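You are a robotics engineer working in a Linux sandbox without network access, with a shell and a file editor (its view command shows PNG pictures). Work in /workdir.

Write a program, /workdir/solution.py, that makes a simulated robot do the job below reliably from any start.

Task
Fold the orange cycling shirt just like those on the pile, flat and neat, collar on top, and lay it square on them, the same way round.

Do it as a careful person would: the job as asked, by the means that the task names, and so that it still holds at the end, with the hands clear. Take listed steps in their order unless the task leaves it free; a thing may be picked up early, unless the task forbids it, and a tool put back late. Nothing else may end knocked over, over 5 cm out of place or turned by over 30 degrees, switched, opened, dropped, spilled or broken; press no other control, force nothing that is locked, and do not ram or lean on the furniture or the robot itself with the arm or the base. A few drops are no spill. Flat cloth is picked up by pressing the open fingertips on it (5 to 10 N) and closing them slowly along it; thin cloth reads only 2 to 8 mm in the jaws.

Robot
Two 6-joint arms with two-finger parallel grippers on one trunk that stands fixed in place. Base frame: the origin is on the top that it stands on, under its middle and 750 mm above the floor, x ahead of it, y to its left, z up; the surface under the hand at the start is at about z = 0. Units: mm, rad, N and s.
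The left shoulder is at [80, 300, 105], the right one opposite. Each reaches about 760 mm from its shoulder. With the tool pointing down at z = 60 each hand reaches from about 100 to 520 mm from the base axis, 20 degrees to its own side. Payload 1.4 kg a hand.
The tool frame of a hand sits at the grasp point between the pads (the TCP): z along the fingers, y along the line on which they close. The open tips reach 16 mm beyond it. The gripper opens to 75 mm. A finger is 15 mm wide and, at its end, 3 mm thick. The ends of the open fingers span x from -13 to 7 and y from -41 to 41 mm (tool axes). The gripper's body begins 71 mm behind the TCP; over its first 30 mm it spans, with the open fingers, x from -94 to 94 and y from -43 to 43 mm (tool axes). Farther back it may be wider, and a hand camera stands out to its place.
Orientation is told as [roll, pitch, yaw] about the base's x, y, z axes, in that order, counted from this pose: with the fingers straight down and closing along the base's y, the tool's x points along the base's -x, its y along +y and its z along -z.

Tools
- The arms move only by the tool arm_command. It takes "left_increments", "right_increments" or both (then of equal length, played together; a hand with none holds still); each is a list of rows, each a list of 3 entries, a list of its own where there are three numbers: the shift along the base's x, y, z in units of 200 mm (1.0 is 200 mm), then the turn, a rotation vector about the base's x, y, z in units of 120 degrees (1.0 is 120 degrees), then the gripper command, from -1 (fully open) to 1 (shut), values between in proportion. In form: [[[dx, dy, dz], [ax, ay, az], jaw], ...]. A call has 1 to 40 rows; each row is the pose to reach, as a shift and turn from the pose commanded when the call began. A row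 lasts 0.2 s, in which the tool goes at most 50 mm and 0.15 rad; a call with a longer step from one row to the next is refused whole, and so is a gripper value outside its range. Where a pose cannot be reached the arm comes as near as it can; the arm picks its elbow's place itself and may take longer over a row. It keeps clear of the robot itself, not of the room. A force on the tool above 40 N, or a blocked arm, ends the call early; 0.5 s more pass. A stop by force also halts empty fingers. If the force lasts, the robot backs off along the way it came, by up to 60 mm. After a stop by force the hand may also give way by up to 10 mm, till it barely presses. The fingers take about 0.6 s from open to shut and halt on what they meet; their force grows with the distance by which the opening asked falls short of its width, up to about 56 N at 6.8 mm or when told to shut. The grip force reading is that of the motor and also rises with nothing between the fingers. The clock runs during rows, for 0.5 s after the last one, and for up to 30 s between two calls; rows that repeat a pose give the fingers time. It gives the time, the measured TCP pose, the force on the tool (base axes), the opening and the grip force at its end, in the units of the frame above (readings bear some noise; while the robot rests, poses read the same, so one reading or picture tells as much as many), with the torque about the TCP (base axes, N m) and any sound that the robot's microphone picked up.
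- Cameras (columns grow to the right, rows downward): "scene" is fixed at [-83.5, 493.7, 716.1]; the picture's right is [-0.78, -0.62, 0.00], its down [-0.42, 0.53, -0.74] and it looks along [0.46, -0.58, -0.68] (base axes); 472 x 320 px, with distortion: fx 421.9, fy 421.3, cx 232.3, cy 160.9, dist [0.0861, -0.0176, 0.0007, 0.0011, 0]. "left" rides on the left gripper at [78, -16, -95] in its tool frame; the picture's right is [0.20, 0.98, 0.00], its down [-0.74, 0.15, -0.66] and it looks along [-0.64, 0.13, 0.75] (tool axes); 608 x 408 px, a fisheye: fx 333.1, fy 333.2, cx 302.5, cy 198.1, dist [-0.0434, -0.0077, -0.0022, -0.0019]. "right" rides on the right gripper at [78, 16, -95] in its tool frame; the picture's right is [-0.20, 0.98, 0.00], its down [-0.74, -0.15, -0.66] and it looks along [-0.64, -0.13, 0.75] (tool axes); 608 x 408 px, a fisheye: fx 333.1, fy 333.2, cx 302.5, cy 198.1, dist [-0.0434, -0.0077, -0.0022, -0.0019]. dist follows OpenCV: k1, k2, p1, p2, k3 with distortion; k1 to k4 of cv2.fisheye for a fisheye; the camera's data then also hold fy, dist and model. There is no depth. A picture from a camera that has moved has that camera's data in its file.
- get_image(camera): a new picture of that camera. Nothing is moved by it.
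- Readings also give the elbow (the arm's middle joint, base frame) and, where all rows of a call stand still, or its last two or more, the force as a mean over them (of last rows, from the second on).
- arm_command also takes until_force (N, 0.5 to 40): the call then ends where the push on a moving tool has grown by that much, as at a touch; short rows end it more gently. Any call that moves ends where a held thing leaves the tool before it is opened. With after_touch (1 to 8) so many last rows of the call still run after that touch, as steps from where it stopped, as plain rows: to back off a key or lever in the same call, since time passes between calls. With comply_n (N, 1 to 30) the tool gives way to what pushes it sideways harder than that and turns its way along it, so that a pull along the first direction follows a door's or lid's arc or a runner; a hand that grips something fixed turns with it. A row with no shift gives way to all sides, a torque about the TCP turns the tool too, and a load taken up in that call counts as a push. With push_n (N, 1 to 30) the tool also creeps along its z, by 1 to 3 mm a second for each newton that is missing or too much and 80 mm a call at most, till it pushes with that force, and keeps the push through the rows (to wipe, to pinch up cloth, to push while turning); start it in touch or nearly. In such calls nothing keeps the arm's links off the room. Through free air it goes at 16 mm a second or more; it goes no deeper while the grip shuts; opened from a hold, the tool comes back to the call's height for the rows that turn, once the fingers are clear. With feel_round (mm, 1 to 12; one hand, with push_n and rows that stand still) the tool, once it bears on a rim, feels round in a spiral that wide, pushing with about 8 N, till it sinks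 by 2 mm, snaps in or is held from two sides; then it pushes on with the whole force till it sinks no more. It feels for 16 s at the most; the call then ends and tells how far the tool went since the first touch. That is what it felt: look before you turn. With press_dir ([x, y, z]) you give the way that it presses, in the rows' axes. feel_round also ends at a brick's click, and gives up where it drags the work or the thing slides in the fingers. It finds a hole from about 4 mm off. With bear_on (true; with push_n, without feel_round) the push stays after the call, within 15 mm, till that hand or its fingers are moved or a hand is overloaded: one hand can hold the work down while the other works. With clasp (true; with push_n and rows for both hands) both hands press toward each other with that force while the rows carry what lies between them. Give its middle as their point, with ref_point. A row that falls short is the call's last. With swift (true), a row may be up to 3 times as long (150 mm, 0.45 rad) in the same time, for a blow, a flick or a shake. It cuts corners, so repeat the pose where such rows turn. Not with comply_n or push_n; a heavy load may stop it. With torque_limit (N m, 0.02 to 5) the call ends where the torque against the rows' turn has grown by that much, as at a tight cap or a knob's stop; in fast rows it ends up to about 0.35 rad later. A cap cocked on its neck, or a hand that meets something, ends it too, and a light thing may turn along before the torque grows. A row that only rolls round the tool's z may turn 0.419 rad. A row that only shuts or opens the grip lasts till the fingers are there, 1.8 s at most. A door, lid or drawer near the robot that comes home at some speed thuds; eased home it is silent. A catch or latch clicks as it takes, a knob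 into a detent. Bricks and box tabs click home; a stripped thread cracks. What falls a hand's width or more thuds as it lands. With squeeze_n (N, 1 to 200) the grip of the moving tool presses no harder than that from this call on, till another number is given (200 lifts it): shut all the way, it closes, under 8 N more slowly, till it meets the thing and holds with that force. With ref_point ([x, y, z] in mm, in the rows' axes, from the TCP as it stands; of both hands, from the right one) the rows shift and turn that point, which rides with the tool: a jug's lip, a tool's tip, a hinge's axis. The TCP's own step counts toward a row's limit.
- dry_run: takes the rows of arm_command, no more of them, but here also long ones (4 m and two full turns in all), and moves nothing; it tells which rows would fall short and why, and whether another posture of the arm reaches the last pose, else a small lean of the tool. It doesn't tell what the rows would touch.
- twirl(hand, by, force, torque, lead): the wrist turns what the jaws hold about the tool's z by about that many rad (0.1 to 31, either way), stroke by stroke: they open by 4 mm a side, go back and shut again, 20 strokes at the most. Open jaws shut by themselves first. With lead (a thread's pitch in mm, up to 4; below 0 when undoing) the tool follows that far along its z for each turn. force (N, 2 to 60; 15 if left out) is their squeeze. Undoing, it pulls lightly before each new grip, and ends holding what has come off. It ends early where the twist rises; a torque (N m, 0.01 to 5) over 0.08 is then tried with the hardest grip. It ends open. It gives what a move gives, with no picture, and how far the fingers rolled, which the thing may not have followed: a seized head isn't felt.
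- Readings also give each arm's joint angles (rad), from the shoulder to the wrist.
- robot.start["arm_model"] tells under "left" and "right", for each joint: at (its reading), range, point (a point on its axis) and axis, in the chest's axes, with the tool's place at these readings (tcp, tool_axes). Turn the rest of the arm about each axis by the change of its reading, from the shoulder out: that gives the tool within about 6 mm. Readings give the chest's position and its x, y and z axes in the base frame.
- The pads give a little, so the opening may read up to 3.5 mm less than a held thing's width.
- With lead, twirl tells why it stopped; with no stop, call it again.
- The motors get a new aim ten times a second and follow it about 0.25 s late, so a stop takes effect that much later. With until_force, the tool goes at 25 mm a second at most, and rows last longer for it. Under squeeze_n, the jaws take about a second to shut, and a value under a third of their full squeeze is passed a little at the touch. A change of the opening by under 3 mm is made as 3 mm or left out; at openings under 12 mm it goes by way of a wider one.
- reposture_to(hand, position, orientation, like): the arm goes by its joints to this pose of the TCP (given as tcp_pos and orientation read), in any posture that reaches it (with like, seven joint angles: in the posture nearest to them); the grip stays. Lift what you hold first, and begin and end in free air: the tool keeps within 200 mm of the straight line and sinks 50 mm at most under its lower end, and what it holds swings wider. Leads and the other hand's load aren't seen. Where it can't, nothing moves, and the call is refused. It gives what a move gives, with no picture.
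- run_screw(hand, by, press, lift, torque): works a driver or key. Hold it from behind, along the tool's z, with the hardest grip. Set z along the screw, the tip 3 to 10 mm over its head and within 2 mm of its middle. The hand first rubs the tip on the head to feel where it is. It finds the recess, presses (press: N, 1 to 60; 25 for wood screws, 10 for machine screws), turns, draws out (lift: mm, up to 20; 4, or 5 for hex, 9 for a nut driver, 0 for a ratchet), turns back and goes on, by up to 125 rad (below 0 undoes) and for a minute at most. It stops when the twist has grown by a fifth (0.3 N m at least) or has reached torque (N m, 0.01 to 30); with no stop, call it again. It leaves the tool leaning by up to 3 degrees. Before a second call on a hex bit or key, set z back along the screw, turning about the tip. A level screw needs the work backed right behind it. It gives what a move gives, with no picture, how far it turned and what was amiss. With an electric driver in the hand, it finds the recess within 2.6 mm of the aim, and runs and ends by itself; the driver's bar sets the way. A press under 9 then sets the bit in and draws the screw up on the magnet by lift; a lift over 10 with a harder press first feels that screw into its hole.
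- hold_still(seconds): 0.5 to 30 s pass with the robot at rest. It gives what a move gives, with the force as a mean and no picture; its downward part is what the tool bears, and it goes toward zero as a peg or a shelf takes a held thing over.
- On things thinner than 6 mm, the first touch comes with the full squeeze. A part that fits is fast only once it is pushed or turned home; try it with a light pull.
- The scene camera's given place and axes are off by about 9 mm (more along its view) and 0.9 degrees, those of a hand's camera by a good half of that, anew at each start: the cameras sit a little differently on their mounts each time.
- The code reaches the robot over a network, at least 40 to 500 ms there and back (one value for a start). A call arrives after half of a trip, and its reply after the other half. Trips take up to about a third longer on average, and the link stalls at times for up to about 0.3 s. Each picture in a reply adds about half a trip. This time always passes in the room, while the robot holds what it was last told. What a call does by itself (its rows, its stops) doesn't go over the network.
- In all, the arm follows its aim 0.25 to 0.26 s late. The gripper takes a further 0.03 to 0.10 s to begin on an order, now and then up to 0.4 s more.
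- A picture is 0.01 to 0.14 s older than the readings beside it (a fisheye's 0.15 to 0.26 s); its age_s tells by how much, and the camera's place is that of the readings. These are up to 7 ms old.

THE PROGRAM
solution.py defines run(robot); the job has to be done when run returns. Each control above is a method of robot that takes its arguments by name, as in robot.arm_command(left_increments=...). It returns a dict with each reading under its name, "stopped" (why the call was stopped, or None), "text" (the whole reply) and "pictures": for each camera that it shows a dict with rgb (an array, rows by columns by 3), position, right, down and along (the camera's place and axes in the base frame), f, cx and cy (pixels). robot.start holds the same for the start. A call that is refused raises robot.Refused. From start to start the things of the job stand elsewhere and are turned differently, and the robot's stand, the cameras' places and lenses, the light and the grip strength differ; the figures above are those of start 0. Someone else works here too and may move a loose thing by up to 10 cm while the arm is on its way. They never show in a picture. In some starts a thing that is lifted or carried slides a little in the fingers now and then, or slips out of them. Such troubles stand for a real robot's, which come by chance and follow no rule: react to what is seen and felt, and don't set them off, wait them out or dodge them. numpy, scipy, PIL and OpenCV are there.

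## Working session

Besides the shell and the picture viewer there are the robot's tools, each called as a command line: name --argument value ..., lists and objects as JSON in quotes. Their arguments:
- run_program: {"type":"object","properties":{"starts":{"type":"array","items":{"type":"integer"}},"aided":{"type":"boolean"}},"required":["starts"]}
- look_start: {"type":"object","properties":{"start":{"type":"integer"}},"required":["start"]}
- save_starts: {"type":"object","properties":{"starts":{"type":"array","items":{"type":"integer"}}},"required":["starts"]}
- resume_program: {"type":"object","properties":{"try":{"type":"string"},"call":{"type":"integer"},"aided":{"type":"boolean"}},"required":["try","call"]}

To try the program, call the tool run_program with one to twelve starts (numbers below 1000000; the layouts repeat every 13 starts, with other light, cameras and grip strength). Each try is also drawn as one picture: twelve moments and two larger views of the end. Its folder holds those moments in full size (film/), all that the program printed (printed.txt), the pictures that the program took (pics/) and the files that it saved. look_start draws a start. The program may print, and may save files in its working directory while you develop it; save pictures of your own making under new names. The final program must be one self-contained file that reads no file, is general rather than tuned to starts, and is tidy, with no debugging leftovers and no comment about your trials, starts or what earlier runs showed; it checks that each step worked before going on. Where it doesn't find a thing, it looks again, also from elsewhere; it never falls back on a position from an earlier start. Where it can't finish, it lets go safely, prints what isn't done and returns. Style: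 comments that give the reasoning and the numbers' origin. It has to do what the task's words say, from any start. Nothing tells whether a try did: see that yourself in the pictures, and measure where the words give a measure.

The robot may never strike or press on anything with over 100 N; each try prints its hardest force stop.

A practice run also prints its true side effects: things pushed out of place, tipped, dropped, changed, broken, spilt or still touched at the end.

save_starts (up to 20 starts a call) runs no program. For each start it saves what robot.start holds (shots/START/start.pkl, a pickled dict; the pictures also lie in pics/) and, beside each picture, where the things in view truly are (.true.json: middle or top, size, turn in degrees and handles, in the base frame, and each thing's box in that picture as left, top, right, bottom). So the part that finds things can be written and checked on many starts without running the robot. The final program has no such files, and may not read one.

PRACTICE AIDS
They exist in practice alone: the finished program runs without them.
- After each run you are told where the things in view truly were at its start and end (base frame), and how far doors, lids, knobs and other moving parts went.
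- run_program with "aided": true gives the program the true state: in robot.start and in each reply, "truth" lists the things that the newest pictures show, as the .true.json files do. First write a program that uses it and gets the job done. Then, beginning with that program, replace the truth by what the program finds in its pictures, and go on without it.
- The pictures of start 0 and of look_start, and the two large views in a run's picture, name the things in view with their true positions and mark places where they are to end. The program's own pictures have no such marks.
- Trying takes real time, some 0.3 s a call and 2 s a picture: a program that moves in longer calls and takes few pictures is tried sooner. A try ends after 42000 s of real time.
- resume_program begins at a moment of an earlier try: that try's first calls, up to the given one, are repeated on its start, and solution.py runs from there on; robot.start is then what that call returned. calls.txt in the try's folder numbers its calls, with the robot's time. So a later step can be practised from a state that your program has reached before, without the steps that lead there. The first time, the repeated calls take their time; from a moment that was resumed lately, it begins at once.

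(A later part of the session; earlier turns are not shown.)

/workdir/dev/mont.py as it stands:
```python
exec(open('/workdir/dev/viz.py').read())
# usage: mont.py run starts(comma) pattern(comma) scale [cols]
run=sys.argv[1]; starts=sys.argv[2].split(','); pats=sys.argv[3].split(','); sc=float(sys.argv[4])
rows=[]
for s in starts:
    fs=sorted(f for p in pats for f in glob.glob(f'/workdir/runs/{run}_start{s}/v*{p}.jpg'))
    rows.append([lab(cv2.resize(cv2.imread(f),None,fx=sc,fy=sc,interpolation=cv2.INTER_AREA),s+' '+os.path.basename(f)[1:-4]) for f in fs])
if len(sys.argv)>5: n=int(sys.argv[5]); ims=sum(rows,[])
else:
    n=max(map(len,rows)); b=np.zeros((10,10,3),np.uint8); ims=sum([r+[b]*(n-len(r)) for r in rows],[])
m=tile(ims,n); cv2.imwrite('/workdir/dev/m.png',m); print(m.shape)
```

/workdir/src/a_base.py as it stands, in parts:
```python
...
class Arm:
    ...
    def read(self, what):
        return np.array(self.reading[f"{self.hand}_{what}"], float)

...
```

View /workdir/dev/m.png

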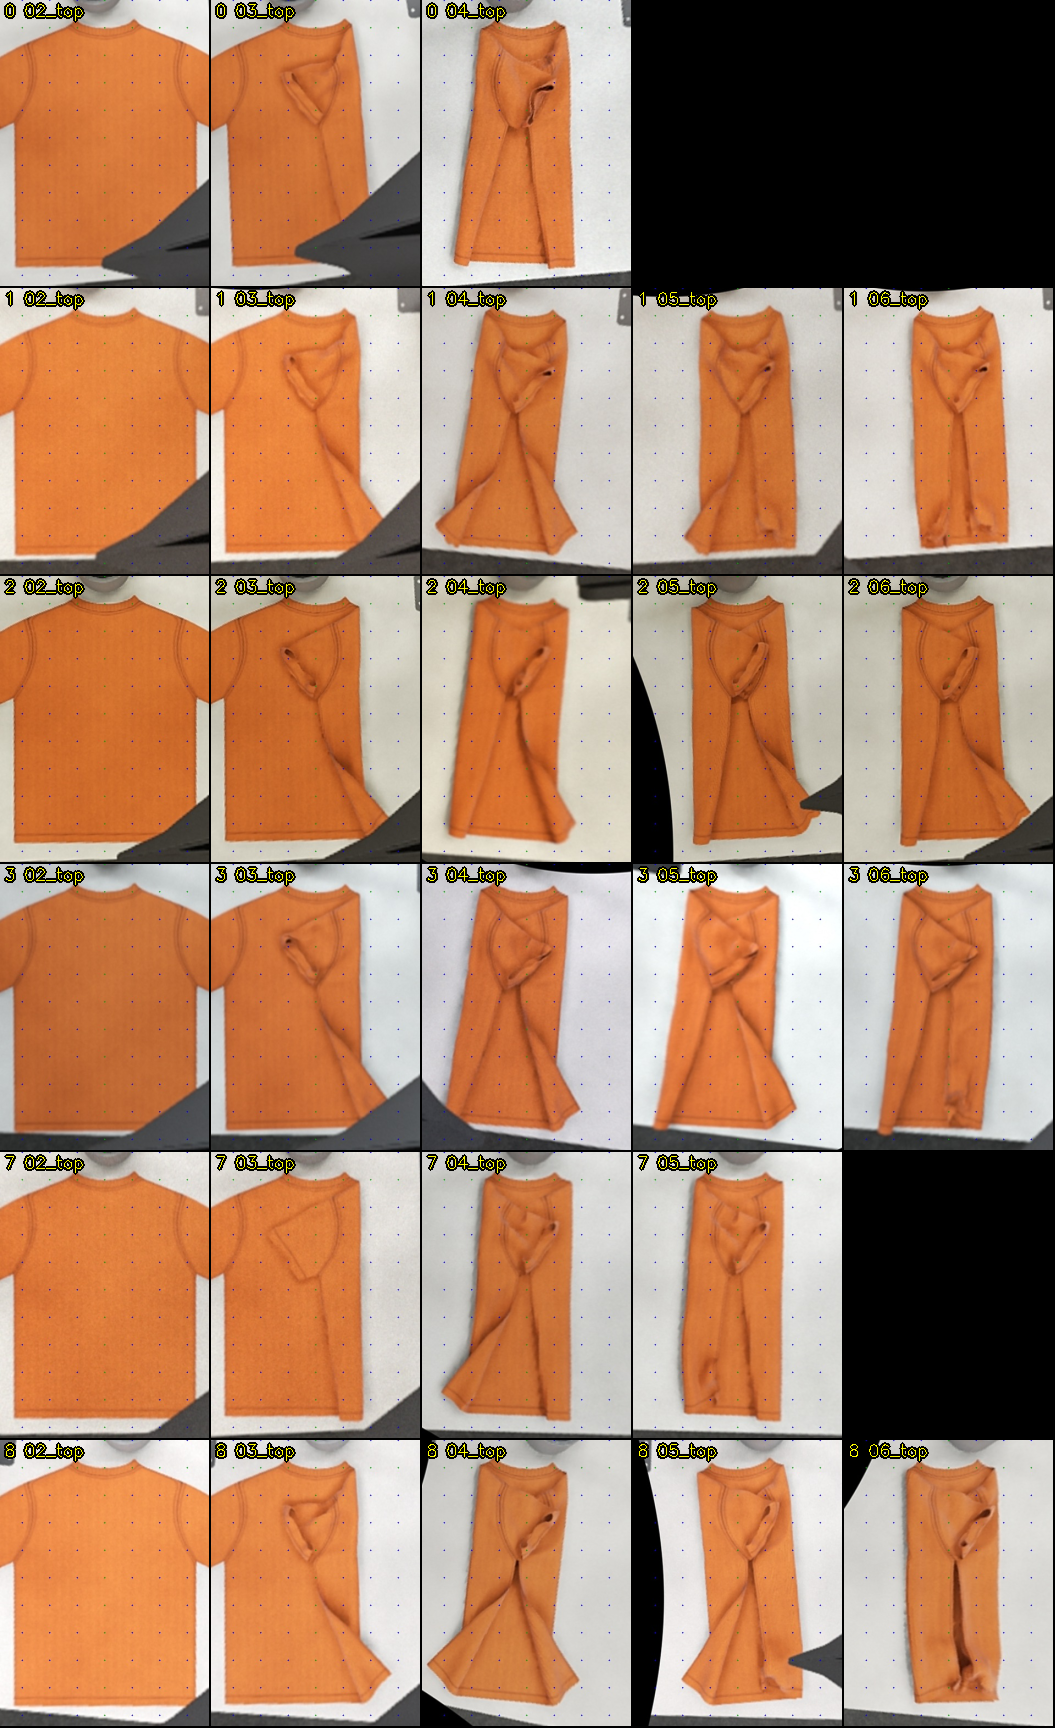

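```bash
cd /workdir; python3 dev/mont.py 010 4,5,6,10,11,12 top 0.42; grep -E "SHORT|blocked" runs/010_start{4,11,12}/log.txt | cut -c1-260 | head -12
```

```text
(1320, 1134, 3)
runs/010_start4/log.txt: t=170.3 l n=22 tip [ 192. -195.   76.] err [34. 26. 50.] lean 15 hd -46 F [-1.1  6.2 -1.3] gap 1.6 q [ 1.4  0.9  0.7  1.3  1.6 -1. ]   SHORT  row 20 (row 20: the arm would meet the other arm; short by 13.0 mm and 0.0 rad)
runs/010_start4/log.txt: t=170.3 r n=22 tip [ 358. -367.   51.] err [22. 19. 25.] lean 1 hd 136 F [ 3.4  0.1 -0.2] gap 2.3 q [-0.1  0.3  1.8  1.1  1.6 -0.9]   SHORT  row 20 (row 20: the arm would meet the other arm; short by 13.0 mm and 0.0 rad)
runs/010_start4/log.txt: t=171.6 l n=5 tip [ 197. -188.   74.] err [40. 33. 49.] lean 13 hd -47 F [ 0.5 -4.2  1.9] gap 1.6 q [ 1.4  0.9  0.7  1.3  1.6 -1. ]   SHORT  row 2 (row 2: the arm would meet the other arm; short by 12.0 mm and 0.017 rad)
runs/010_start4/log.txt: t=171.6 r n=5 tip [ 368. -361.   71.] err [31. 26. 45.] lean 0 hd 135 F [-2.4 -0.7 -0.9] gap 2.3 q [-0.1  0.3  1.7  1.2  1.6 -0.9]   SHORT  row 2 (row 2: the arm would meet the other arm; short by 12.0 mm and 0.017 rad)
runs/010_start4/log.txt: t=172.9 l n=4 tip [ 199. -184.   88.] err [42. 36. 62.] lean 13 hd -48 F [-0.7 -0.9  0.1] gap 1.6 q [ 1.4  0.9  0.7  1.4  1.6 -1.1]   SHORT  row 2 (row 2: the arm would meet the other arm; short by 16.0 mm and 0.017 rad)
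runs/010_start4/log.txt: t=172.9 r n=4 tip [ 368. -361.   64.] err [32. 25. 38.] lean 1 hd 133 F [2.4 0.9 0.8] gap 2.3 q [-0.1  0.3  1.7  1.2  1.6 -0.9]   SHORT  row 2 (row 2: the arm would meet the other arm; short by 16.0 mm and 0.017 rad)
runs/010_start4/log.txt: t=214.3 l n=22 tip [ 191. -235.   48.] err [16. 12. 23.] lean 21 hd -41 F [ 1.5 -1.5 -0.3] gap 2.3 q [ 1.4  0.9  0.7  1.1  1.6 -0.9]   SHORT  row 22 (row 22: the arm would meet the other arm; short by 14.0 mm and 0.017 rad)
runs/010_start4/log.txt: t=214.3 r n=22 tip [ 321. -352.   33.] err [7. 4. 7.] lean 0 hd 139 F [3.9 0.3 1.4] gap 3.1 q [-0.1  0.1  2.   1.   1.6 -0.9]   SHORT  row 22 (row 22: the arm would meet the other arm; short by 14.0 mm and 0.017 rad)
runs/010_start4/log.txt: t=217.0 l n=4 tip [ 190. -238.   48.] err [11.  9. -2.] lean 21 hd -41 F [ 0.2 -0.5 -0.6] gap 30.0 q [ 1.4  0.9  0.7  1.1  1.6 -0.9]  stopped in row 3 (left hand): the arm was blocked (arm near the other arm); the commanded pose is now
runs/010_start4/log.txt: t=217.0 r n=4 tip [ 317. -353.   31.] err [ 8.  9. -9.] lean 0 hd 139 F [-1.6  0.3  0. ] gap 29.6 q [-0.1  0.1  2.   1.   1.6 -0.9]  stopped in row 3 (left hand): the arm was blocked (arm near the other arm); the commanded pose is now 
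runs/010_start4/log.txt: t=218.4 l n=3 tip [ 190. -238.   73.] err [  0.  -1. -47.] lean 24 hd -41 F [ 0.5 -4.6 -0.3] gap 30.0 q [ 1.4  0.9  0.7  1.1  1.6 -0.9]   SHORT  row 2 (row 2: the arm would meet the other arm; short by 15.0 mm and 0.035 rad)
runs/010_start4/log.txt: t=218.4 r n=3 tip [ 320. -353.   64.] err [  4.  -0. -55.] lean 1 hd 139 F [ 0.  -0.9 -1.7] gap 29.6 q [-0.1  0.1  1.9  1.2  1.6 -0.9]   SHORT  row 2 (row 2: the arm would meet the other arm; short by 15.0 mm and 0.035 rad)
```

View /workdir/dev/m.png

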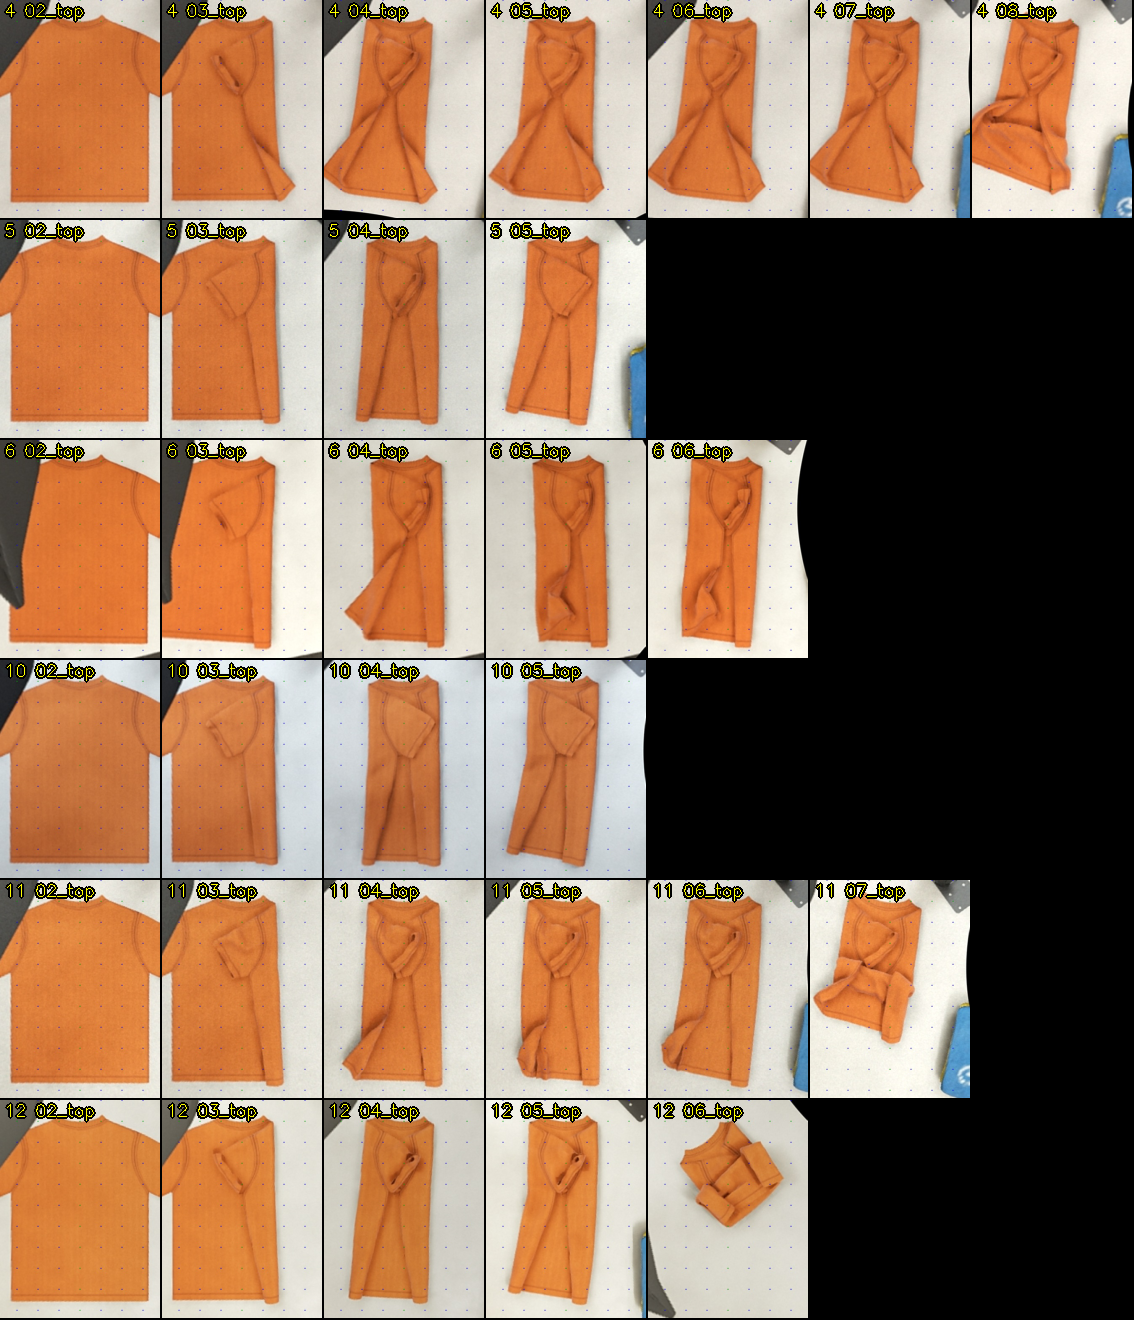

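```bash
cd /workdir; grep -E "held thing" runs/010_start*/log.txt | sed -e 's/runs.010_//; s/log.txt//; s/ lean.* gap / gap /; s/q \[.*\]  *//' | cut -c1-150; echo; grep -A14 "GAP fold_in_half" runs/010_start10/log.txt | cut -c1-220; echo; grep -A12 "GAP lay" runs/010_start6/log.txt | cut -c1-130;  grep -A9 "GAP fold_in_half" runs/010_start7/log.txt | cut -c1-250
```

```text
start0/: t=71.3 r n=10 tip [ 185. -206.    6.] err [-15.  -7.  15.] gap 4.6 stopped in row 9 (right hand): the held thing left the tool; the commanded
start0/: t=96.0 l n=11 tip [514.  55.   8.] err [ 15. -16.  38.] gap 7.3 stopped in row 10 (left hand): the held thing left the tool; the commanded po
start0/: t=96.0 r n=11 tip [ 497. -112.    6.] err [ 9. 22. 32.] gap 5.8 stopped in row 10 (left hand): the held thing left the tool; the commanded po
start1/: t=212.9 l n=4 tip [244.  69.  14.] err [ -3.   5. -12.] gap 0.0 stopped in row 4 (left hand): the held thing left the tool; the commanded pos
start1/: t=212.9 r n=4 tip [223. -73.  18.] err [ 1. -4. -8.] gap 3.6 stopped in row 4 (left hand): the held thing left the tool; the commanded pose i
start12/: t=72.5 r n=11 tip [ 536. -429.    8.] err [16. -9. 38.] gap 5.9 stopped in row 10 (right hand): the held thing left the tool; the commanded 
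start2/: t=160.0 l n=10 tip [453. 109.   4.] err [  4. -14.  29.] gap 6.0 stopped in row 9 (right hand): the held thing left the tool; the commanded p
start2/: t=160.0 r n=10 tip [487. -86.  10.] err [ 6. 13. 34.] gap 6.4 stopped in row 9 (right hand): the held thing left the tool; the commanded pose
start4/: t=74.5 r n=11 tip [ 536. -425.    1.] err [13. -6. 34.] gap 8.2 stopped in row 10 (right hand): the held thing left the tool; the commanded p
start4/: t=123.9 r n=4 tip [459. -28.  11.] err [ -1.  -1. -15.] gap 0.0 stopped in row 4 (right hand): the held thing left the tool; the commanded po
start6/: t=47.1 r n=9 tip [ 299. -114.   -1.] err [ 1.  2. 14.] gap 4.6 stopped in row 8 (right hand): the held thing left the tool; the commanded pos
start6/: t=206.4 l n=10 tip [ 309. -106.   21.] err [ 25. -20.  37.] gap 5.7 stopped in row 9 (left hand): the held thing left the tool; the commanded
start6/: t=206.4 r n=10 tip [ 374. -213.    7.] err [ 3. 12. 24.] gap 6.4 stopped in row 9 (left hand): the held thing left the tool; the commanded po

GAP fold_in_half 6.0 7.2
 t=121.3 l n=23 tip [ 197. -257.   34.] err [8. 5. 8.] lean 23 hd -49 F [ 2.1 -2.1  2.4] gap 5.9 q [ 1.4  1.   0.7  1.   1.6 -1.1]   
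 t=121.3 r n=23 tip [ 287. -371.   24.] err [ 2.  0. -1.] lean 0 hd 132 F [1.4 0.3 1. ] gap 7.2 q [-0.2  0.   2.1  1.   1.6 -0.9]   
 t=123.7 l n=4 tip [ 199. -260.   35.] err [17.  8. -4.] lean 24 hd -48 F [2.  6.3 0.2] gap 29.8 q [ 1.4  1.   0.7  1.   1.6 -1.1]   SHORT  row 4 (row 4: the arm would meet the other arm; short by 14.0 mm and 0.017 rad)
 t=123.7 r n=4 tip [ 279. -377.   29.] err [ -1.  -0. -11.] lean 0 hd 132 F [2.2 0.5 0.5] gap 30.2 q [-0.2 -0.   2.2  1.   1.6 -0.9]   SHORT  row 4 (row 4: the arm would meet the other arm; short by 14.0 mm and 0.017 rad
 t=124.8 l n=3 tip [ 200. -260.   36.] err [ 13.   7. -86.] lean 24 hd -48 F [ 1.9  5.3 -0.7] gap 29.8 q [ 1.4  1.   0.7  1.   1.6 -1.1]   SHORT  row 1 (row 1: the arm would meet the other arm; short by 19.0 mm and 0.035
 t=124.8 r n=3 tip [ 280. -377.   37.] err [  1.  -0. -93.] lean 0 hd 132 F [-0.6 -1.  -1.3] gap 30.2 q [-0.2 -0.   2.1  1.   1.6 -0.9]   SHORT  row 1 (row 1: the arm would meet the other arm; short by 19.0 mm and 0.035 
 t=127.8 l n=11 tip [302. 474. 171.] err [-12.  -0. -19.] lean 20 hd 124 F [ 0.4 -0.2  0. ] gap 29.9 q [-0.6 -0.1  1.6  1.2  1.5 -0. ] sw  
 t=130.3 r n=9 tip [ 384. -261.  428.] err [  5.  -2. -17.] lean 54 hd -34 F [-0.9 -0.7 -4.7] gap 3.2 q [-0.2 -0.2  1.1  1.3  1.3  1.9] sw  
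PACKET right [ 518. -294.] 17.5 367.0 140.0
GOAL [ 410. -170.] 210.0 155.71
== slide
PLAN r 0.0
 t=133.6 r n=4 tip [ 514. -297.   89.] err [ -3.  -4. -27.] lean 8 hd 17 F [-2.8  0.  -3. ] gap 74.1 q [-0.1  0.7  1.   1.3  1.6  1.2] sw  
 t=134.8 r n=2 tip [ 520. -294.   65.] err [ 2. -0.  4.] lean 4 hd 17 F [-2.7  0.2 -0.1] gap 74.1 q [-0.1  0.8  0.9  1.4  1.6  1.2]   

GAP lay 2.0 6.4
 t=212.3 l n=12 tip [323. -88. 232.] err [ -5.   1. -14.] lean 24 hd -65 F [ 3.3 -4.9  3.8] gap 2.0 q [ 1.1  0.5  0.8  1.4  1.6 -1
 t=212.3 r n=12 tip [ 397. -207.  233.] err [ -3.  -2. -13.] lean 27 hd 115 F [ 0.1  0.2 -2.1] gap 6.2 q [ 0.1  0.2  1.1  1.4  1.3
 t=218.1 l n=15 tip [133.  53. 243.] err [-2. -2. -3.] lean 24 hd -43 F [ 2.7 -1.6  2.6] gap 2.0 q [ 1.5 -0.2  1.5  1.4  1.7 -0.9]
 t=218.1 r n=15 tip [232. -38. 239.] err [-3. -2. -6.] lean 26 hd 137 F [-0.9 -1.  -1.3] gap 6.2 q [0.8 0.1 1.3 1.4 1.3 0.1]   
 t=222.9 l n=11 tip [215. 145. 140.] err [-2. -2. -3.] lean 12 hd -43 F [ 0.2 -2.3  1.6] gap 2.0 q [ 1.  -0.4  2.   1.3  1.6 -1.3]
 t=222.9 r n=11 tip [313.  51. 136.] err [-4. -4. -6.] lean 19 hd 137 F [-3.5 -2.5 -1.1] gap 6.2 q [0.8 0.6 0.9 1.4 1.3 0.1]   
 t=227.8 l n=11 tip [283. 214.  50.] err [-2. -7.  7.] lean 12 hd -43 F [-2.7 -3.1 10.4] gap 2.0 q [ 0.5 -0.3  2.4  0.9  1.5 -1.9]
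 t=227.8 r n=11 tip [375. 123.  57.] err [-10.  -6.  16.] lean 25 hd 138 F [0.4 0.4 6.8] gap 6.2 q [0.8 0.9 0.7 1.1 1.3 0.1]   
 t=231.8 l n=5 tip [299. 247.  50.] err [-7.  2. -6.] lean 9 hd -42 F [-1.4  0.1 -1.7] gap 34.3 q [ 0.3 -0.3  2.3  1.   1.5 -2. ] 
 t=231.8 r n=5 tip [405. 154.  55.] err [ 1.  2. -5.] lean 32 hd 138 F [-2.4 -2.1 -0.2] gap 33.9 q [0.8 0.9 0.8 0.9 1.3 0.1]   
 t=233.5 l n=3 tip [299. 247. 116.] err [ -7.   2. -10.] lean 9 hd -42 F [ 0.6 -0.6 -1.5] gap 34.1 q [ 0.3 -0.3  2.1  1.3  1.5 -2.
 t=233.5 r n=3 tip [406. 152. 105.] err [  2.   1. -19.] lean 36 hd 137 F [5.7 5.3 1.1] gap 33.9 q [0.8 0.8 0.8 0.9 1.3 0.2]   
GAP fold_in_half 4.8 3.5
 t=118.3 l n=23 tip [100.  71.  30.] err [ 1. -3.  4.] lean 11 hd 92 F [0.4 0.3 1.3] gap 4.8 q [ 1.3 -0.2  2.3  0.9  1.7  1.4]   
 t=118.3 r n=23 tip [109. -67.  27.] err [4. 4. 1.] lean 11 hd 92 F [1.4 0.6 1.3] gap 3.5 q [ 1.1 -0.   2.2  0.9  1.4  1. ]   
 t=120.2 l n=4 tip [90. 76. 37.] err [-0.  2. -4.] lean 10 hd 93 F [-0.5 -0.7 -1.5] gap 30.2 q [ 1.4 -0.2  2.3  1.   1.7  1.4]   
 t=120.2 r n=4 tip [ 97. -73.  36.] err [-0. -3. -4.] lean 11 hd 92 F [ 1.  -0.6 -2.3] gap 29.6 q [ 1.1 -0.   2.2  1.   1.4  1.1]   
 t=121.5 l n=3 tip [ 90.  74. 120.] err [-1.  0. -4.] lean 10 hd 93 F [ 0.1  1.3 -0.8] gap 30.2 q [ 1.4 -0.2  2.   1.3  1.7  1.4]   
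 t=121.5 r n=3 tip [ 98. -72. 120.] err [ 0. -2. -4.] lean 11 hd 92 F [-0.9 -1.7 -1.2] gap 29.6 q [ 1.1 -0.1  1.9  1.3  1.4  1.1]   
 t=122.3 l n=7 tip [152.  85. 134.] err [-176. -390.  -56.] lean 11 hd 97 F [-0.5  0.7 -0.2] gap 30.2 q [ 1.1 -0.2  1.9  1.3  1.7  1.2] sw  SHORT  row 1 (row 1: the arm would meet the other arm; short by 13.0 mm and 0.017 rad)
real 1908
```

View /workdir/runs/010_start8/film.png

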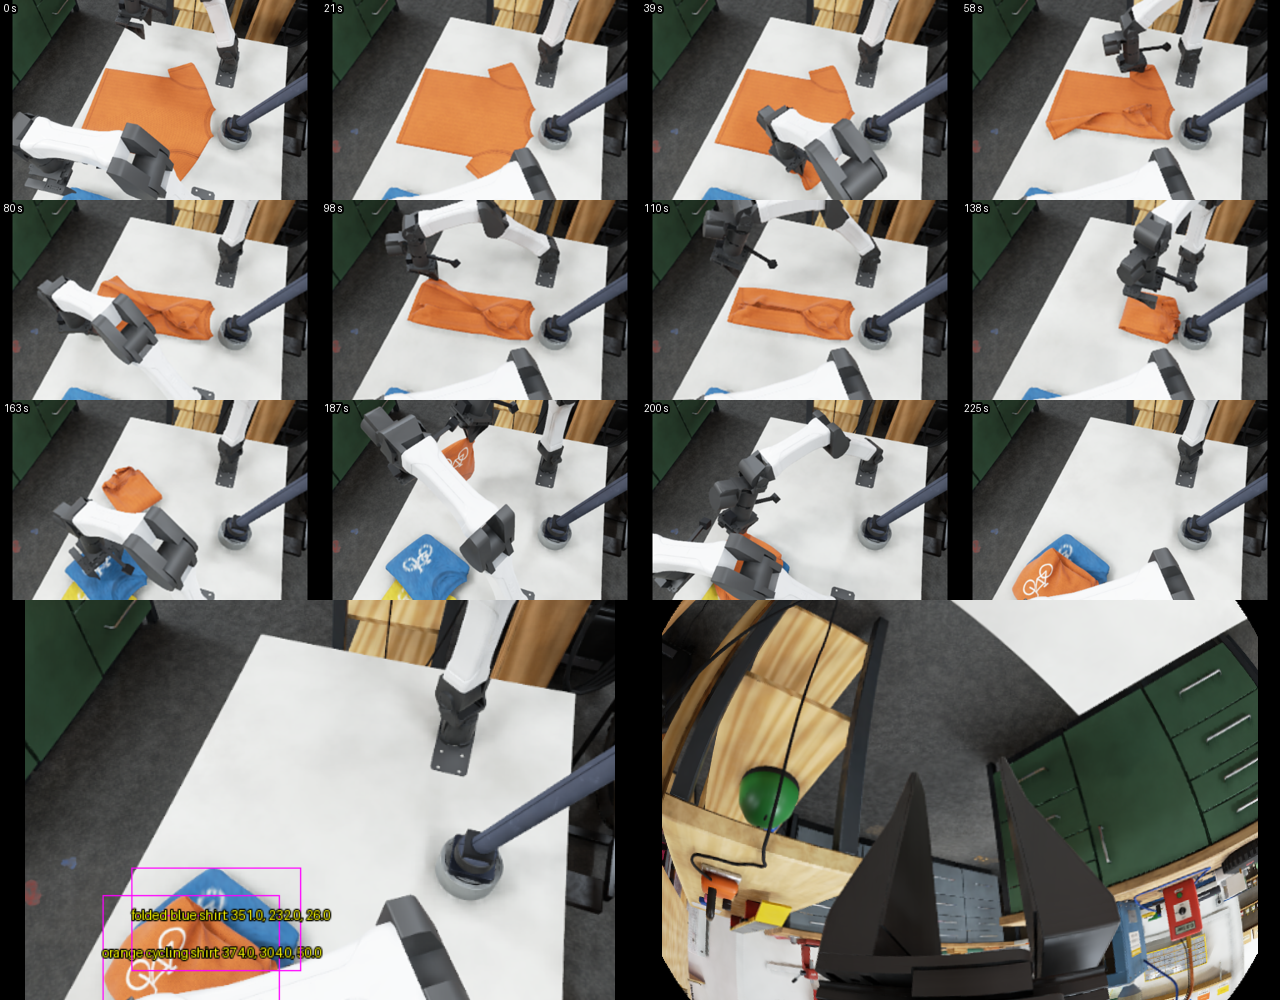

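```bash
cd /workdir; ls dev; wc -l dev/*.py | tail -40; cat dev/fk.sh; cat dev/viz.py
```

```text
cal.py
cal2.py
cal3.py
caldata.pkl
clr.py
clrfit.py
clrfit2.py
e1.py
e2.py
e3.py
e4.py
e5.py
fake.py
fk.sh
hooks.py
lib.py
m.png
map.py
mont.py
reach.py
search.py
show.py
summ.py
t.py
tcal.py
tpile.py
var.py
viz.py
   45 dev/cal.py
   34 dev/cal2.py
   37 dev/cal3.py
   13 dev/clr.py
   42 dev/clrfit.py
    7 dev/clrfit2.py
   22 dev/e1.py
   43 dev/e2.py
   37 dev/e3.py
  101 dev/e4.py
   50 dev/e5.py
   82 dev/fake.py
   80 dev/hooks.py
  233 dev/lib.py
   20 dev/map.py
   11 dev/mont.py
   10 dev/reach.py
   13 dev/search.py
   11 dev/show.py
    8 dev/summ.py
    7 dev/t.py
   17 dev/tcal.py
   23 dev/tpile.py
    4 dev/var.py
   27 dev/viz.py
  977 total
#!/bin/sh
# usage: fk.sh a b ... : runs the stand-in robot on these starts, two at a time; logs in /tmp/fk_N
for s in "$@"; do echo $s; done | xargs -P2 -I{} sh -c 'sed "s#/tmp/fk#/tmp/fk_{}#g" /workdir/dev/fake.py > /tmp/fake_{}.py; OMP_NUM_THREADS=1 OPENBLAS_NUM_THREADS=1 python3 /tmp/fake_{}.py {} 2>&1 | uniq -w 22 | tail -12'
exec(open('/workdir/dev/lib.py').read())
import json,glob,os,sys
def loadpic(p):
    d=json.load(open(p[:-4]+'.json')); d['rgb']=cv2.imread(p)[:,:,::-1].copy(); return d
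def top(pic,o,ang,ur=(-80,520),vr=(-320,320),z=3,res=1.0,grid=True):
    """rows: along the axis (down the picture), columns: left direction (to the right)"""
    a=np.array([np.cos(ang),np.sin(ang),0]); l=np.array([-a[1],a[0],0])
    U,V=np.meshgrid(np.arange(ur[0],ur[1],res),np.arange(vr[0],vr[1],res),indexing='ij')
    P=v3(o,z)+U[...,None]*a+V[...,None]*l
    uv=project0(pic,P).astype(np.float32)
    im=cv2.remap(pic['rgb'][:,:,::-1],uv[...,0],uv[...,1],cv2.INTER_CUBIC)
    if grid:
        for u in range(-100,900,50):
            for v in range(-600,601,50):
                cv2.circle(im,(int((v-vr[0])/res),int((u-ur[0])/res)),2 if (u%100==0 and v%100==0) else 1,(255,0,0) if u and v else (0,160,0),-1)
    return im
def truth(i):
    t=json.load(open(f'/workdir/shots/{i}/pics/000_scene.true.json'))['things']
    s=t[0]; c=np.array(s['own_corners'])[:,:2]; n=np.array(s['neck'][:2]); h=(c[0]+c[1])/2
    return n,np.arctan2(*(h-n)[::-1]),t
def tile(ims,n):
    H=max(i.shape[0] for i in ims); W=max(i.shape[1] for i in ims)
    ims=[cv2.copyMakeBorder(i,0,H-i.shape[0]+2,0,W-i.shape[1]+2,cv2.BORDER_CONSTANT) for i in ims]
    while len(ims)%n: ims.append(np.zeros_like(ims[0]))
    return np.vstack([np.hstack(ims[k:k+n]) for k in range(0,len(ims),n)])
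def lab(im,t):
    im=np.ascontiguousarray(im); cv2.putText(im,str(t),(4,16),0,0.55,(0,0,0),3); cv2.putText(im,str(t),(4,16),0,0.55,(0,255,255),1); return im
```

```bash
cd /workdir; cat dev/clr.py dev/clrfit.py dev/clrfit2.py dev/fake.py; ls runs | head -20; grep -l dry_run runs/00*/solution.py | head
```

```text
import pickle,re,collections,numpy as np
G={}; exec(open('/workdir/src/a_base.py').read(),G)
class R: pass
D=[]
for s in (0,1,2,3,7,8):
    o=pickle.load(open(f'/workdir/runs/009_start{s}/clear.pkl','rb'))
    r=R(); r.start=pickle.load(open(f'/workdir/shots/{s}/start.pkl','rb')); arms={h:G['Arm'](r,h) for h in G['HANDS']}
    for x in o:
        t=x['text']
        m=re.findall(r'row (\d+): the arm would meet the other arm; short by ([\d.]+)',t)
        x['kind']='hit' if m else 'free' if 'every row' in t else 'other'
        x['hit']=(int(m[0][0]),float(m[0][1])) if m else None
        x['A']=arms[x['still']]; x['B']=arms['left' if x['still']=='right' else 'right']; D.append(x)
exec(open('/workdir/dev/clr.py').read())
from scipy.optimize import least_squares
def links(arm,q):
    """frames of links 2..5: rotation and origin (joint point), axes as in the tool-down pose"""
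    Rr,t,out=np.eye(3),np.zeros(3),[]
    for point,K,d in zip(arm.points,arm.cross,q-arm.q0):
        step=np.eye(3)+np.sin(d)*K+(1-np.cos(d))*K@K
        t,Rr=t+Rr@(point-step@point),Rr@step
    p,T,P,A=arm.chain(q); A=A*np.array([1,1,1,1,-arm.axes[0,2],-arm.axes[0,2]])[:,None]
    # frames built from joint axes: (origin, 3 axes)
    fore=G['unit'](P[3]-P[2]); f3=(P[3],np.c_[fore,A[3],np.cross(fore,A[3])])
    f4=(P[4],np.c_[A[4],A[3],np.cross(A[4],A[3])])
    f5=(P[5],np.c_[A[4],np.cross(A[5],A[4]),A[5]])
    f6=(p,T*[1,1 if arm.hand=='right' else -1,1])
    return [f3,f4,f5,f6]
S=[]
for x in D:
    if x['kind']=='other': continue
    if x['hit']:
        i,short=x['hit']; i-=1
        if i<2: continue
        f=np.clip(short/7,0,1.6); q=x['q'][i]+(x['q'][i-1]-x['q'][i])*f; S.append((1,links(x['A'],x['qs']),links(x['B'],q),x['op']))
        if i>4: S.append((0,links(x['A'],x['qs']),links(x['B'],x['q'][i-3]),x['op']))
    else:
        for i in (-1,-5): S.append((0,links(x['A'],x['qs']),links(x['B'],x['q'][i]),x['op']))
hit=np.array([s[0] for s in S],bool)
O=np.array([[[f[0] for f in s[k]] for s in S] for k in (1,2)]); X=np.array([[[f[1] for f in s[k]] for s in S] for k in (1,2)])
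def gaps(L,p):
    c=O[:,:,L]+np.einsum('knlij,lj->knli',X[:,:,L],p[:,:3])
    return np.linalg.norm(c[0][:,:,None]-c[1][:,None],axis=-1)-p[:,3][:,None]-p[:,3]
def fit(init,w=.05):
    L=[i[0] for i in init]; p0=np.array([i[1:] for i in init],float)
    def res(v):
        g=gaps(L,v.reshape(-1,4)).reshape(len(S),-1).min(1)
        return np.r_[np.where(hit,g,np.minimum(g,0)),w*(v-p0.ravel())]
    f=least_squares(res,p0.ravel(),loss='soft_l1',f_scale=4,max_nfev=40); p=f.x.reshape(-1,4)
    g=gaps(L,p).reshape(len(S),-1); m=g.min(1); a=g.argmin(1)[hit]; n=len(L)
    for k in range(n): print(L[k],p[k].round(),((a//n==k)|(a%n==k)).sum())
    print('hit pct',np.percentile(m[hit],[1,5,25,50,75,95,99,100]).round(),'free',np.percentile(m[~hit],[0,1,5]).round())
    return L,p
if __name__=='__main__':
  fit([(0,0,0,0,40),(0,-60,0,0,35),(0,-130,0,0,35),(1,0,0,0,40),(1,25,0,0,35),(1,0,0,35,35),(2,0,0,30,35),(2,0,0,0,35),(3,-44,0,-95,40),(3,-44,35,-85,25),(3,-44,-35,-85,25),(3,78,16,-95,25),(3,30,8,-105,15),(3,0,0,-5,15),(3,-15,20,-45,20),(3,-15,-20,-45,20)])
exec(open('/workdir/dev/clrfit.py').read().split("if __name__")[0])
def ev(init):
    L=[i[0] for i in init]; p=np.array([i[1:] for i in init],float)
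    m=gaps(L,p).reshape(len(S),-1).min(1)
    print('hit pct',np.percentile(m[hit],[1,5,25,50,75,95,99,100]).round(),'free',np.percentile(m[~hit],[0,1,5]).round())
ev([(1,-25,0,50,46),(0,-70,0,0,32),(1,31,0,0,33),(1,-38,0,0,33),(3,-75,0,-108,14),(3,-42,52,-102,11),(3,-42,-52,-102,11),(3,88,24,-112,9),(3,42,15,-110,8),(3,-15,0,-50,15)])
ev([(1,-25,0,50,47),(0,-70,0,0,35),(1,31,0,0,33),(1,-38,0,0,35),(3,-75,0,-108,16),(3,-42,52,-102,11),(3,-42,-52,-102,11),(3,85,20,-108,14),(3,42,15,-110,10),(3,-15,0,-50,15)])
"""A stand-in robot: ideal arms, and flat drawings of ideal folds. Catches crashes and unreachable rows."""
import pickle,json,sys,time,os
os.makedirs('/tmp/fk',exist_ok=True); src=open('/workdir/solution.py').read()
exec(open('/workdir/dev/lib.py').read())
os.chdir('/tmp/fk')
class Fake:
    class Refused(Exception): pass
    def __init__(s,i,G):
        s.G=G
        s.start=pickle.load(open(f'/workdir/shots/{i}/start.pkl','rb'))
        s.start['truth']=t=json.load(open(f'/workdir/shots/{i}/pics/000_scene.true.json'))['things']
        c=np.array(t[0]['own_corners'])[:,:2]; n=np.array(t[0]['neck'][:2])
        s.frame=G['Frame'](n,G['bearing']((c[0]+c[1])/2-n)); s.pile=G['Frame'](t[1]['centre'][:2],np.radians(t[1]['yaw']-90))
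        s.r={k:v for k,v in s.start.items() if k!='arm_model'}
        s.k={h:Kin(s.start,h) for h in('left','right')}
        s.c={h:[np.array(s.r[h+'_tcp_pos']),rpy(s.r[h+'_orientation'])] for h in s.k}
        s.q={h:s.k[h].q0.copy() for h in s.k}; s.pinches=0; s.cam={}
        for h in s.k:
            p=s.start['pictures'][h]; R=s.c[h][1]; s.cam[h]=(cam_axes(p)@R,R.T@(p['position']-s.c[h][0]))
        for h in s.k: s.start['pictures'][h]=s.get_image(h)['pictures'][h]
    def arm_command(s,left_increments=None,right_increments=None,swift=False,push_n=None,**kw):
        s.r=dict(s.r); n=0; tr={}
        for h,rows in(('left',left_increments),('right',right_increments)):
            if not rows: continue
            assert len(rows)<=40; n=len(rows)
            p0,Q0=s.c[h]; pl,Ql=p0,Q0
            for d,a,j in rows:
                p=p0+200*np.array(d); Q=rotv(np.array(a)*2*np.pi/3)@Q0; m=3 if swift else 1
                assert np.linalg.norm(p-pl)<=50*m and np.linalg.norm(logr(Q@Ql.T))<=.15*m,('step',p-pl,logr(Q@Ql.T))
                assert -1<=j<=1
                q,e=s.k[h].ik(p,Q,s.q[h],margin=0)
                if e>1: print('   !!! unreachable',h,np.round(p),round(e,1),np.round(q,2))
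                if swift and p[2]<70: print('   !!! low swift',h,np.round(p))
                s.q[h]=q; pl,Ql=p,Q; tr.setdefault(h,[]).append(q)
            
            s.c[h]=[p,Q]
            s.r[h+'_tcp_pos']=list(p); s.r[h+'_orientation']=list(Rot.from_matrix(Q@R0).as_euler('xyz'))
            s.r[h+'_joint angles']=list(np.insert(s.q[h],2,0)); s.r[h+'_finger_gap']=max(2.5,(1-j)*37.5)
            s.r[h+'_wrist_force']=[0,0,6.0 if push_n else 0]; s.r['stopped']=None
        if '_S' in s.G and s.G['_S']['job']:
            J=s.G['_S']['job'].arms; gl=(np.zeros(3),0,np.zeros(3))
            for i in range(n):
                sp=[a.misfit(tr[a.hand][i] if a.hand in tr else s.q[a.hand],gl,0)[1] for a in J]
                g=(np.linalg.norm(sp[0][:,None]-sp[1],axis=-1)-J[0].RADII[:,None]-J[0].RADII).min()
                if g<18: print('   !!! arms close',round(g),s.G['_S']['job'].stage,i,n,swift)
        s.r['time']+=.2*n+.8+(1 if push_n else 0)
        return s.r
    def dry_run(s,**k): return {'text':'x'}
    def hold_still(s,seconds): return s.r
    def get_image(s,camera):
        s.r['time']+=.4; G=s.G
        pic=dict(s.start['pictures'][camera])
        if camera!='scene':
            p,R=s.c[camera]; A=s.cam[camera][0]@R.T
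            pic.update(position=p+R@s.cam[camera][1],right=A[0],down=A[1],along=A[2])
            im=np.full((408,608,3),50,np.uint8)
            def draw(fr,poly,z,col):
                P=fr.world(G['along_line'](np.vstack([poly,poly[:1]]),5))
                cv2.fillPoly(im,[np.round(project0(pic,np.c_[P,np.full(len(P),z)])*8).astype(np.int32)],col,cv2.LINE_AA,3)
            yy,xx=np.mgrid[:408,:608]; d=G['unproject'](pic,np.c_[xx.ravel(),yy.ravel()][::1].astype(float))@A if not hasattr(s,'ray'+camera) else getattr(s,'ray'+camera)@A
            setattr(s,'ray'+camera,d@A.T); X=pic['position'][:2]+d[:,:2]*(-pic['position'][2]/np.minimum(d[:,2:],-.01))
            ok=(X[:,0]<545)&(X[:,0]>-100) if s.frame.origin[1]>-200 else (X.sum(1)<600)&(X[:,0]-X[:,1]<1100)
            for b in ((0,0),(60,300),(60,-300)): ok&=np.hypot(*(X-b).T)>(45 if b[1]==0 else 70)
            im[ok.reshape(408,608)]=215
            cut=G['Shirt'].CUT; k=s.pinches
            def half(sl,co,L=433): return cut if not sl else np.vstack([cut[:5],[(5,92)]+([(L,80)] if co else [(300,97),(433,100)])])
            def both(a,b): return np.vstack([a[::-1],b[1:]*[1,-1]])
            pk=both(half(1,1,208),half(1,1,208))
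            job=G['_S']['job'] if '_S' in G else None
            draw(job.pile.frame if job and job.table else s.pile,pk-[96,0],32,(60,130,200))
            log=open('log.txt').read() if os.path.exists('log.txt') else ''
            fr=job.frame if job and job.frame and 'fold_sleeve' in log else s.frame
            k=log.count('== fold_sleeve'); c=0; k=min(k,2) if k!=1 or True else k
            if job and job.packet: draw(job.packet.frame,pk-[96,0],job.packet.height+9,(235,120,50))
            else: draw(fr,both(half(k>0,c>0),half(k>1,c>1)),3,(235,120,50))
            pic['rgb']=im
        return {'pictures':{camera:pic},'truth':s.start['truth'],'stopped':None,'text':'taken'}
for i in map(int,sys.argv[1:]):
    os.system('rm -f /tmp/fk/*'); G={}; exec(compile(src,'solution.py','exec'),G)
    t=time.process_time(); f=Fake(i,G); G['run'](f)
    L=open('log.txt').read().split('\n') if os.path.exists('log.txt') else []
    print('start',i,'sim %.0f cpu %.1f'%(f.r['time'],time.process_time()-t),' '.join(l[5:].replace(' ','') if l.startswith('PLAN') else l for l in L if l.startswith(('PLAN','GOAL'))))
002_start1
003_start1
004_start0
004_start1
004_start2
004_start3
004_start7
004_start8
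005_start0
005_start11
005_start2
005_start4
005_start6
005_start9
006_start0
006_start1
006_start10
006_start11
006_start2
006_start3
runs/005_start0/solution.py
runs/005_start11/solution.py
runs/005_start2/solution.py
runs/005_start4/solution.py
runs/005_start6/solution.py
runs/005_start9/solution.py
runs/006_start0/solution.py
runs/006_start1/solution.py
runs/006_start10/solution.py
runs/006_start11/solution.py
```

```bash
cd /workdir; grep -n -B32 -A12 "clear.pkl" runs/009_start0/solution.py | cut -c1-220 | tail -60; python3 - <<'E'
import pickle,numpy as np
G={}; exec(open('/workdir/src/a_base.py').read(),G)
class R: pass
r=R(); r.start=pickle.load(open('/workdir/shots/4/start.pkl','rb')); a=G['Arm'](r,'left')
np.set_printoptions(precision=1,suppress=True)
print(a.points,a.axes,a.q0,a.low,a.high,a.tcp0,sep='\n')
E
```

```text
1004-def _sample(arm,s,c,phi,seps,rng):
1005-    u=at(toward(phi),0); v=at(toward(phi+np.pi/2),0); along=rng.random()<.6
1006-    lean=-s*v*rng.uniform(-.1,.6)+u*rng.uniform(-.25,.5)
1007-    hd=phi+(0 if along else np.pi/2)+rng.normal()*.2
1008-    for flip in rng.permutation([0,np.pi]):
1009-        R=turn([lean[1],-lean[0],0])@turn([0,0,hd+flip-np.pi/2])@DOWN
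1010-        az=bearing((c+s*v*seps[0])[:2]-arm.base); way=arm.axes[0,2]
1011-        q=np.clip(np.r_[az*way,arm.q0[1:5],way*wrap(az+np.pi/2-hd-flip)],arm.low,arm.high); qs=[]
1012-        for d in seps:
1013-            q=_ik(arm,c+s*v*d,R,q)
1014-            if q is None: break
1015-            qs.append(q)
1016-        if len(qs)>=min(len(seps),28): return qs
1017-def run(robot):
1018-    job=Job(robot); rng=np.random.default_rng(int(abs(robot.start['pictures']['scene']['position'][0])*1000)); out=[]
1019-    for k in range(9):
1020-        still,mover=job.arms[::(1 if k%2 else -1)]; s=1 if still.hand=='left' else -1
1021-        mover.park()
1022-        while True:
1023-            c=np.array([rng.uniform(220,520), rng.uniform(-170,220), rng.choice([80,80,rng.uniform(80,280)])]); phi=np.radians(rng.uniform(-25,50))
1024-            qs=_sample(still,s,c,phi,[0],rng)
1025-            if qs and any(_sample(mover,-s,c,phi,np.r_[330,np.arange(290,20,-7)][:40],rng) for _ in range(3)): break
1026-        op=float(rng.choice([0,45]))
1027-        try: still.travel(qs[0],op)
1028-        except Exception as e: _log(e); continue
1029-        n=0
1030-        for _ in range(300):
1031-            qs=_sample(mover,-s,c+[0,0,rng.normal()*8],phi+rng.normal()*.15,np.r_[330,np.arange(290,20,-7)][:40],rng)
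1032-            if not qs: continue
1033-            t=robot.dry_run(**{mover.hand+'_increments':_pose_rows(mover,qs,op)})['text']
1034-            out.append(dict(still=still.hand,qs=still.posture(),q=np.array(qs),text=t,op=op)); n+=1
1035-            if n>=22: break
1036:        _pickle.dump(out,open('clear.pkl','wb'))
1037-    print(len(out))
[[ 60.1 300.   64.1]
 [ 80.1 299.8 105. ]
 [192.7 298.8 343.8]
 [444.7 296.7 354.7]
 [482.7 296.4 279.9]
 [442.5 296.5 245.4]]
[[ 0.  0. -1.]
 [ 0.  1.  0.]
 [ 0.  1.  0.]
 [ 0.  1.  0.]
 [ 1. -0. -0.]
 [ 0.  0.  1.]]
[0.  0.4 1.3 1.4 1.6 0. ]
[-2.5 -1.5  0.8 -1.5  0.1 -2. ]
[2.9 2.  3.  1.5 3.  2. ]
[395.8 295.5 115.3]
```

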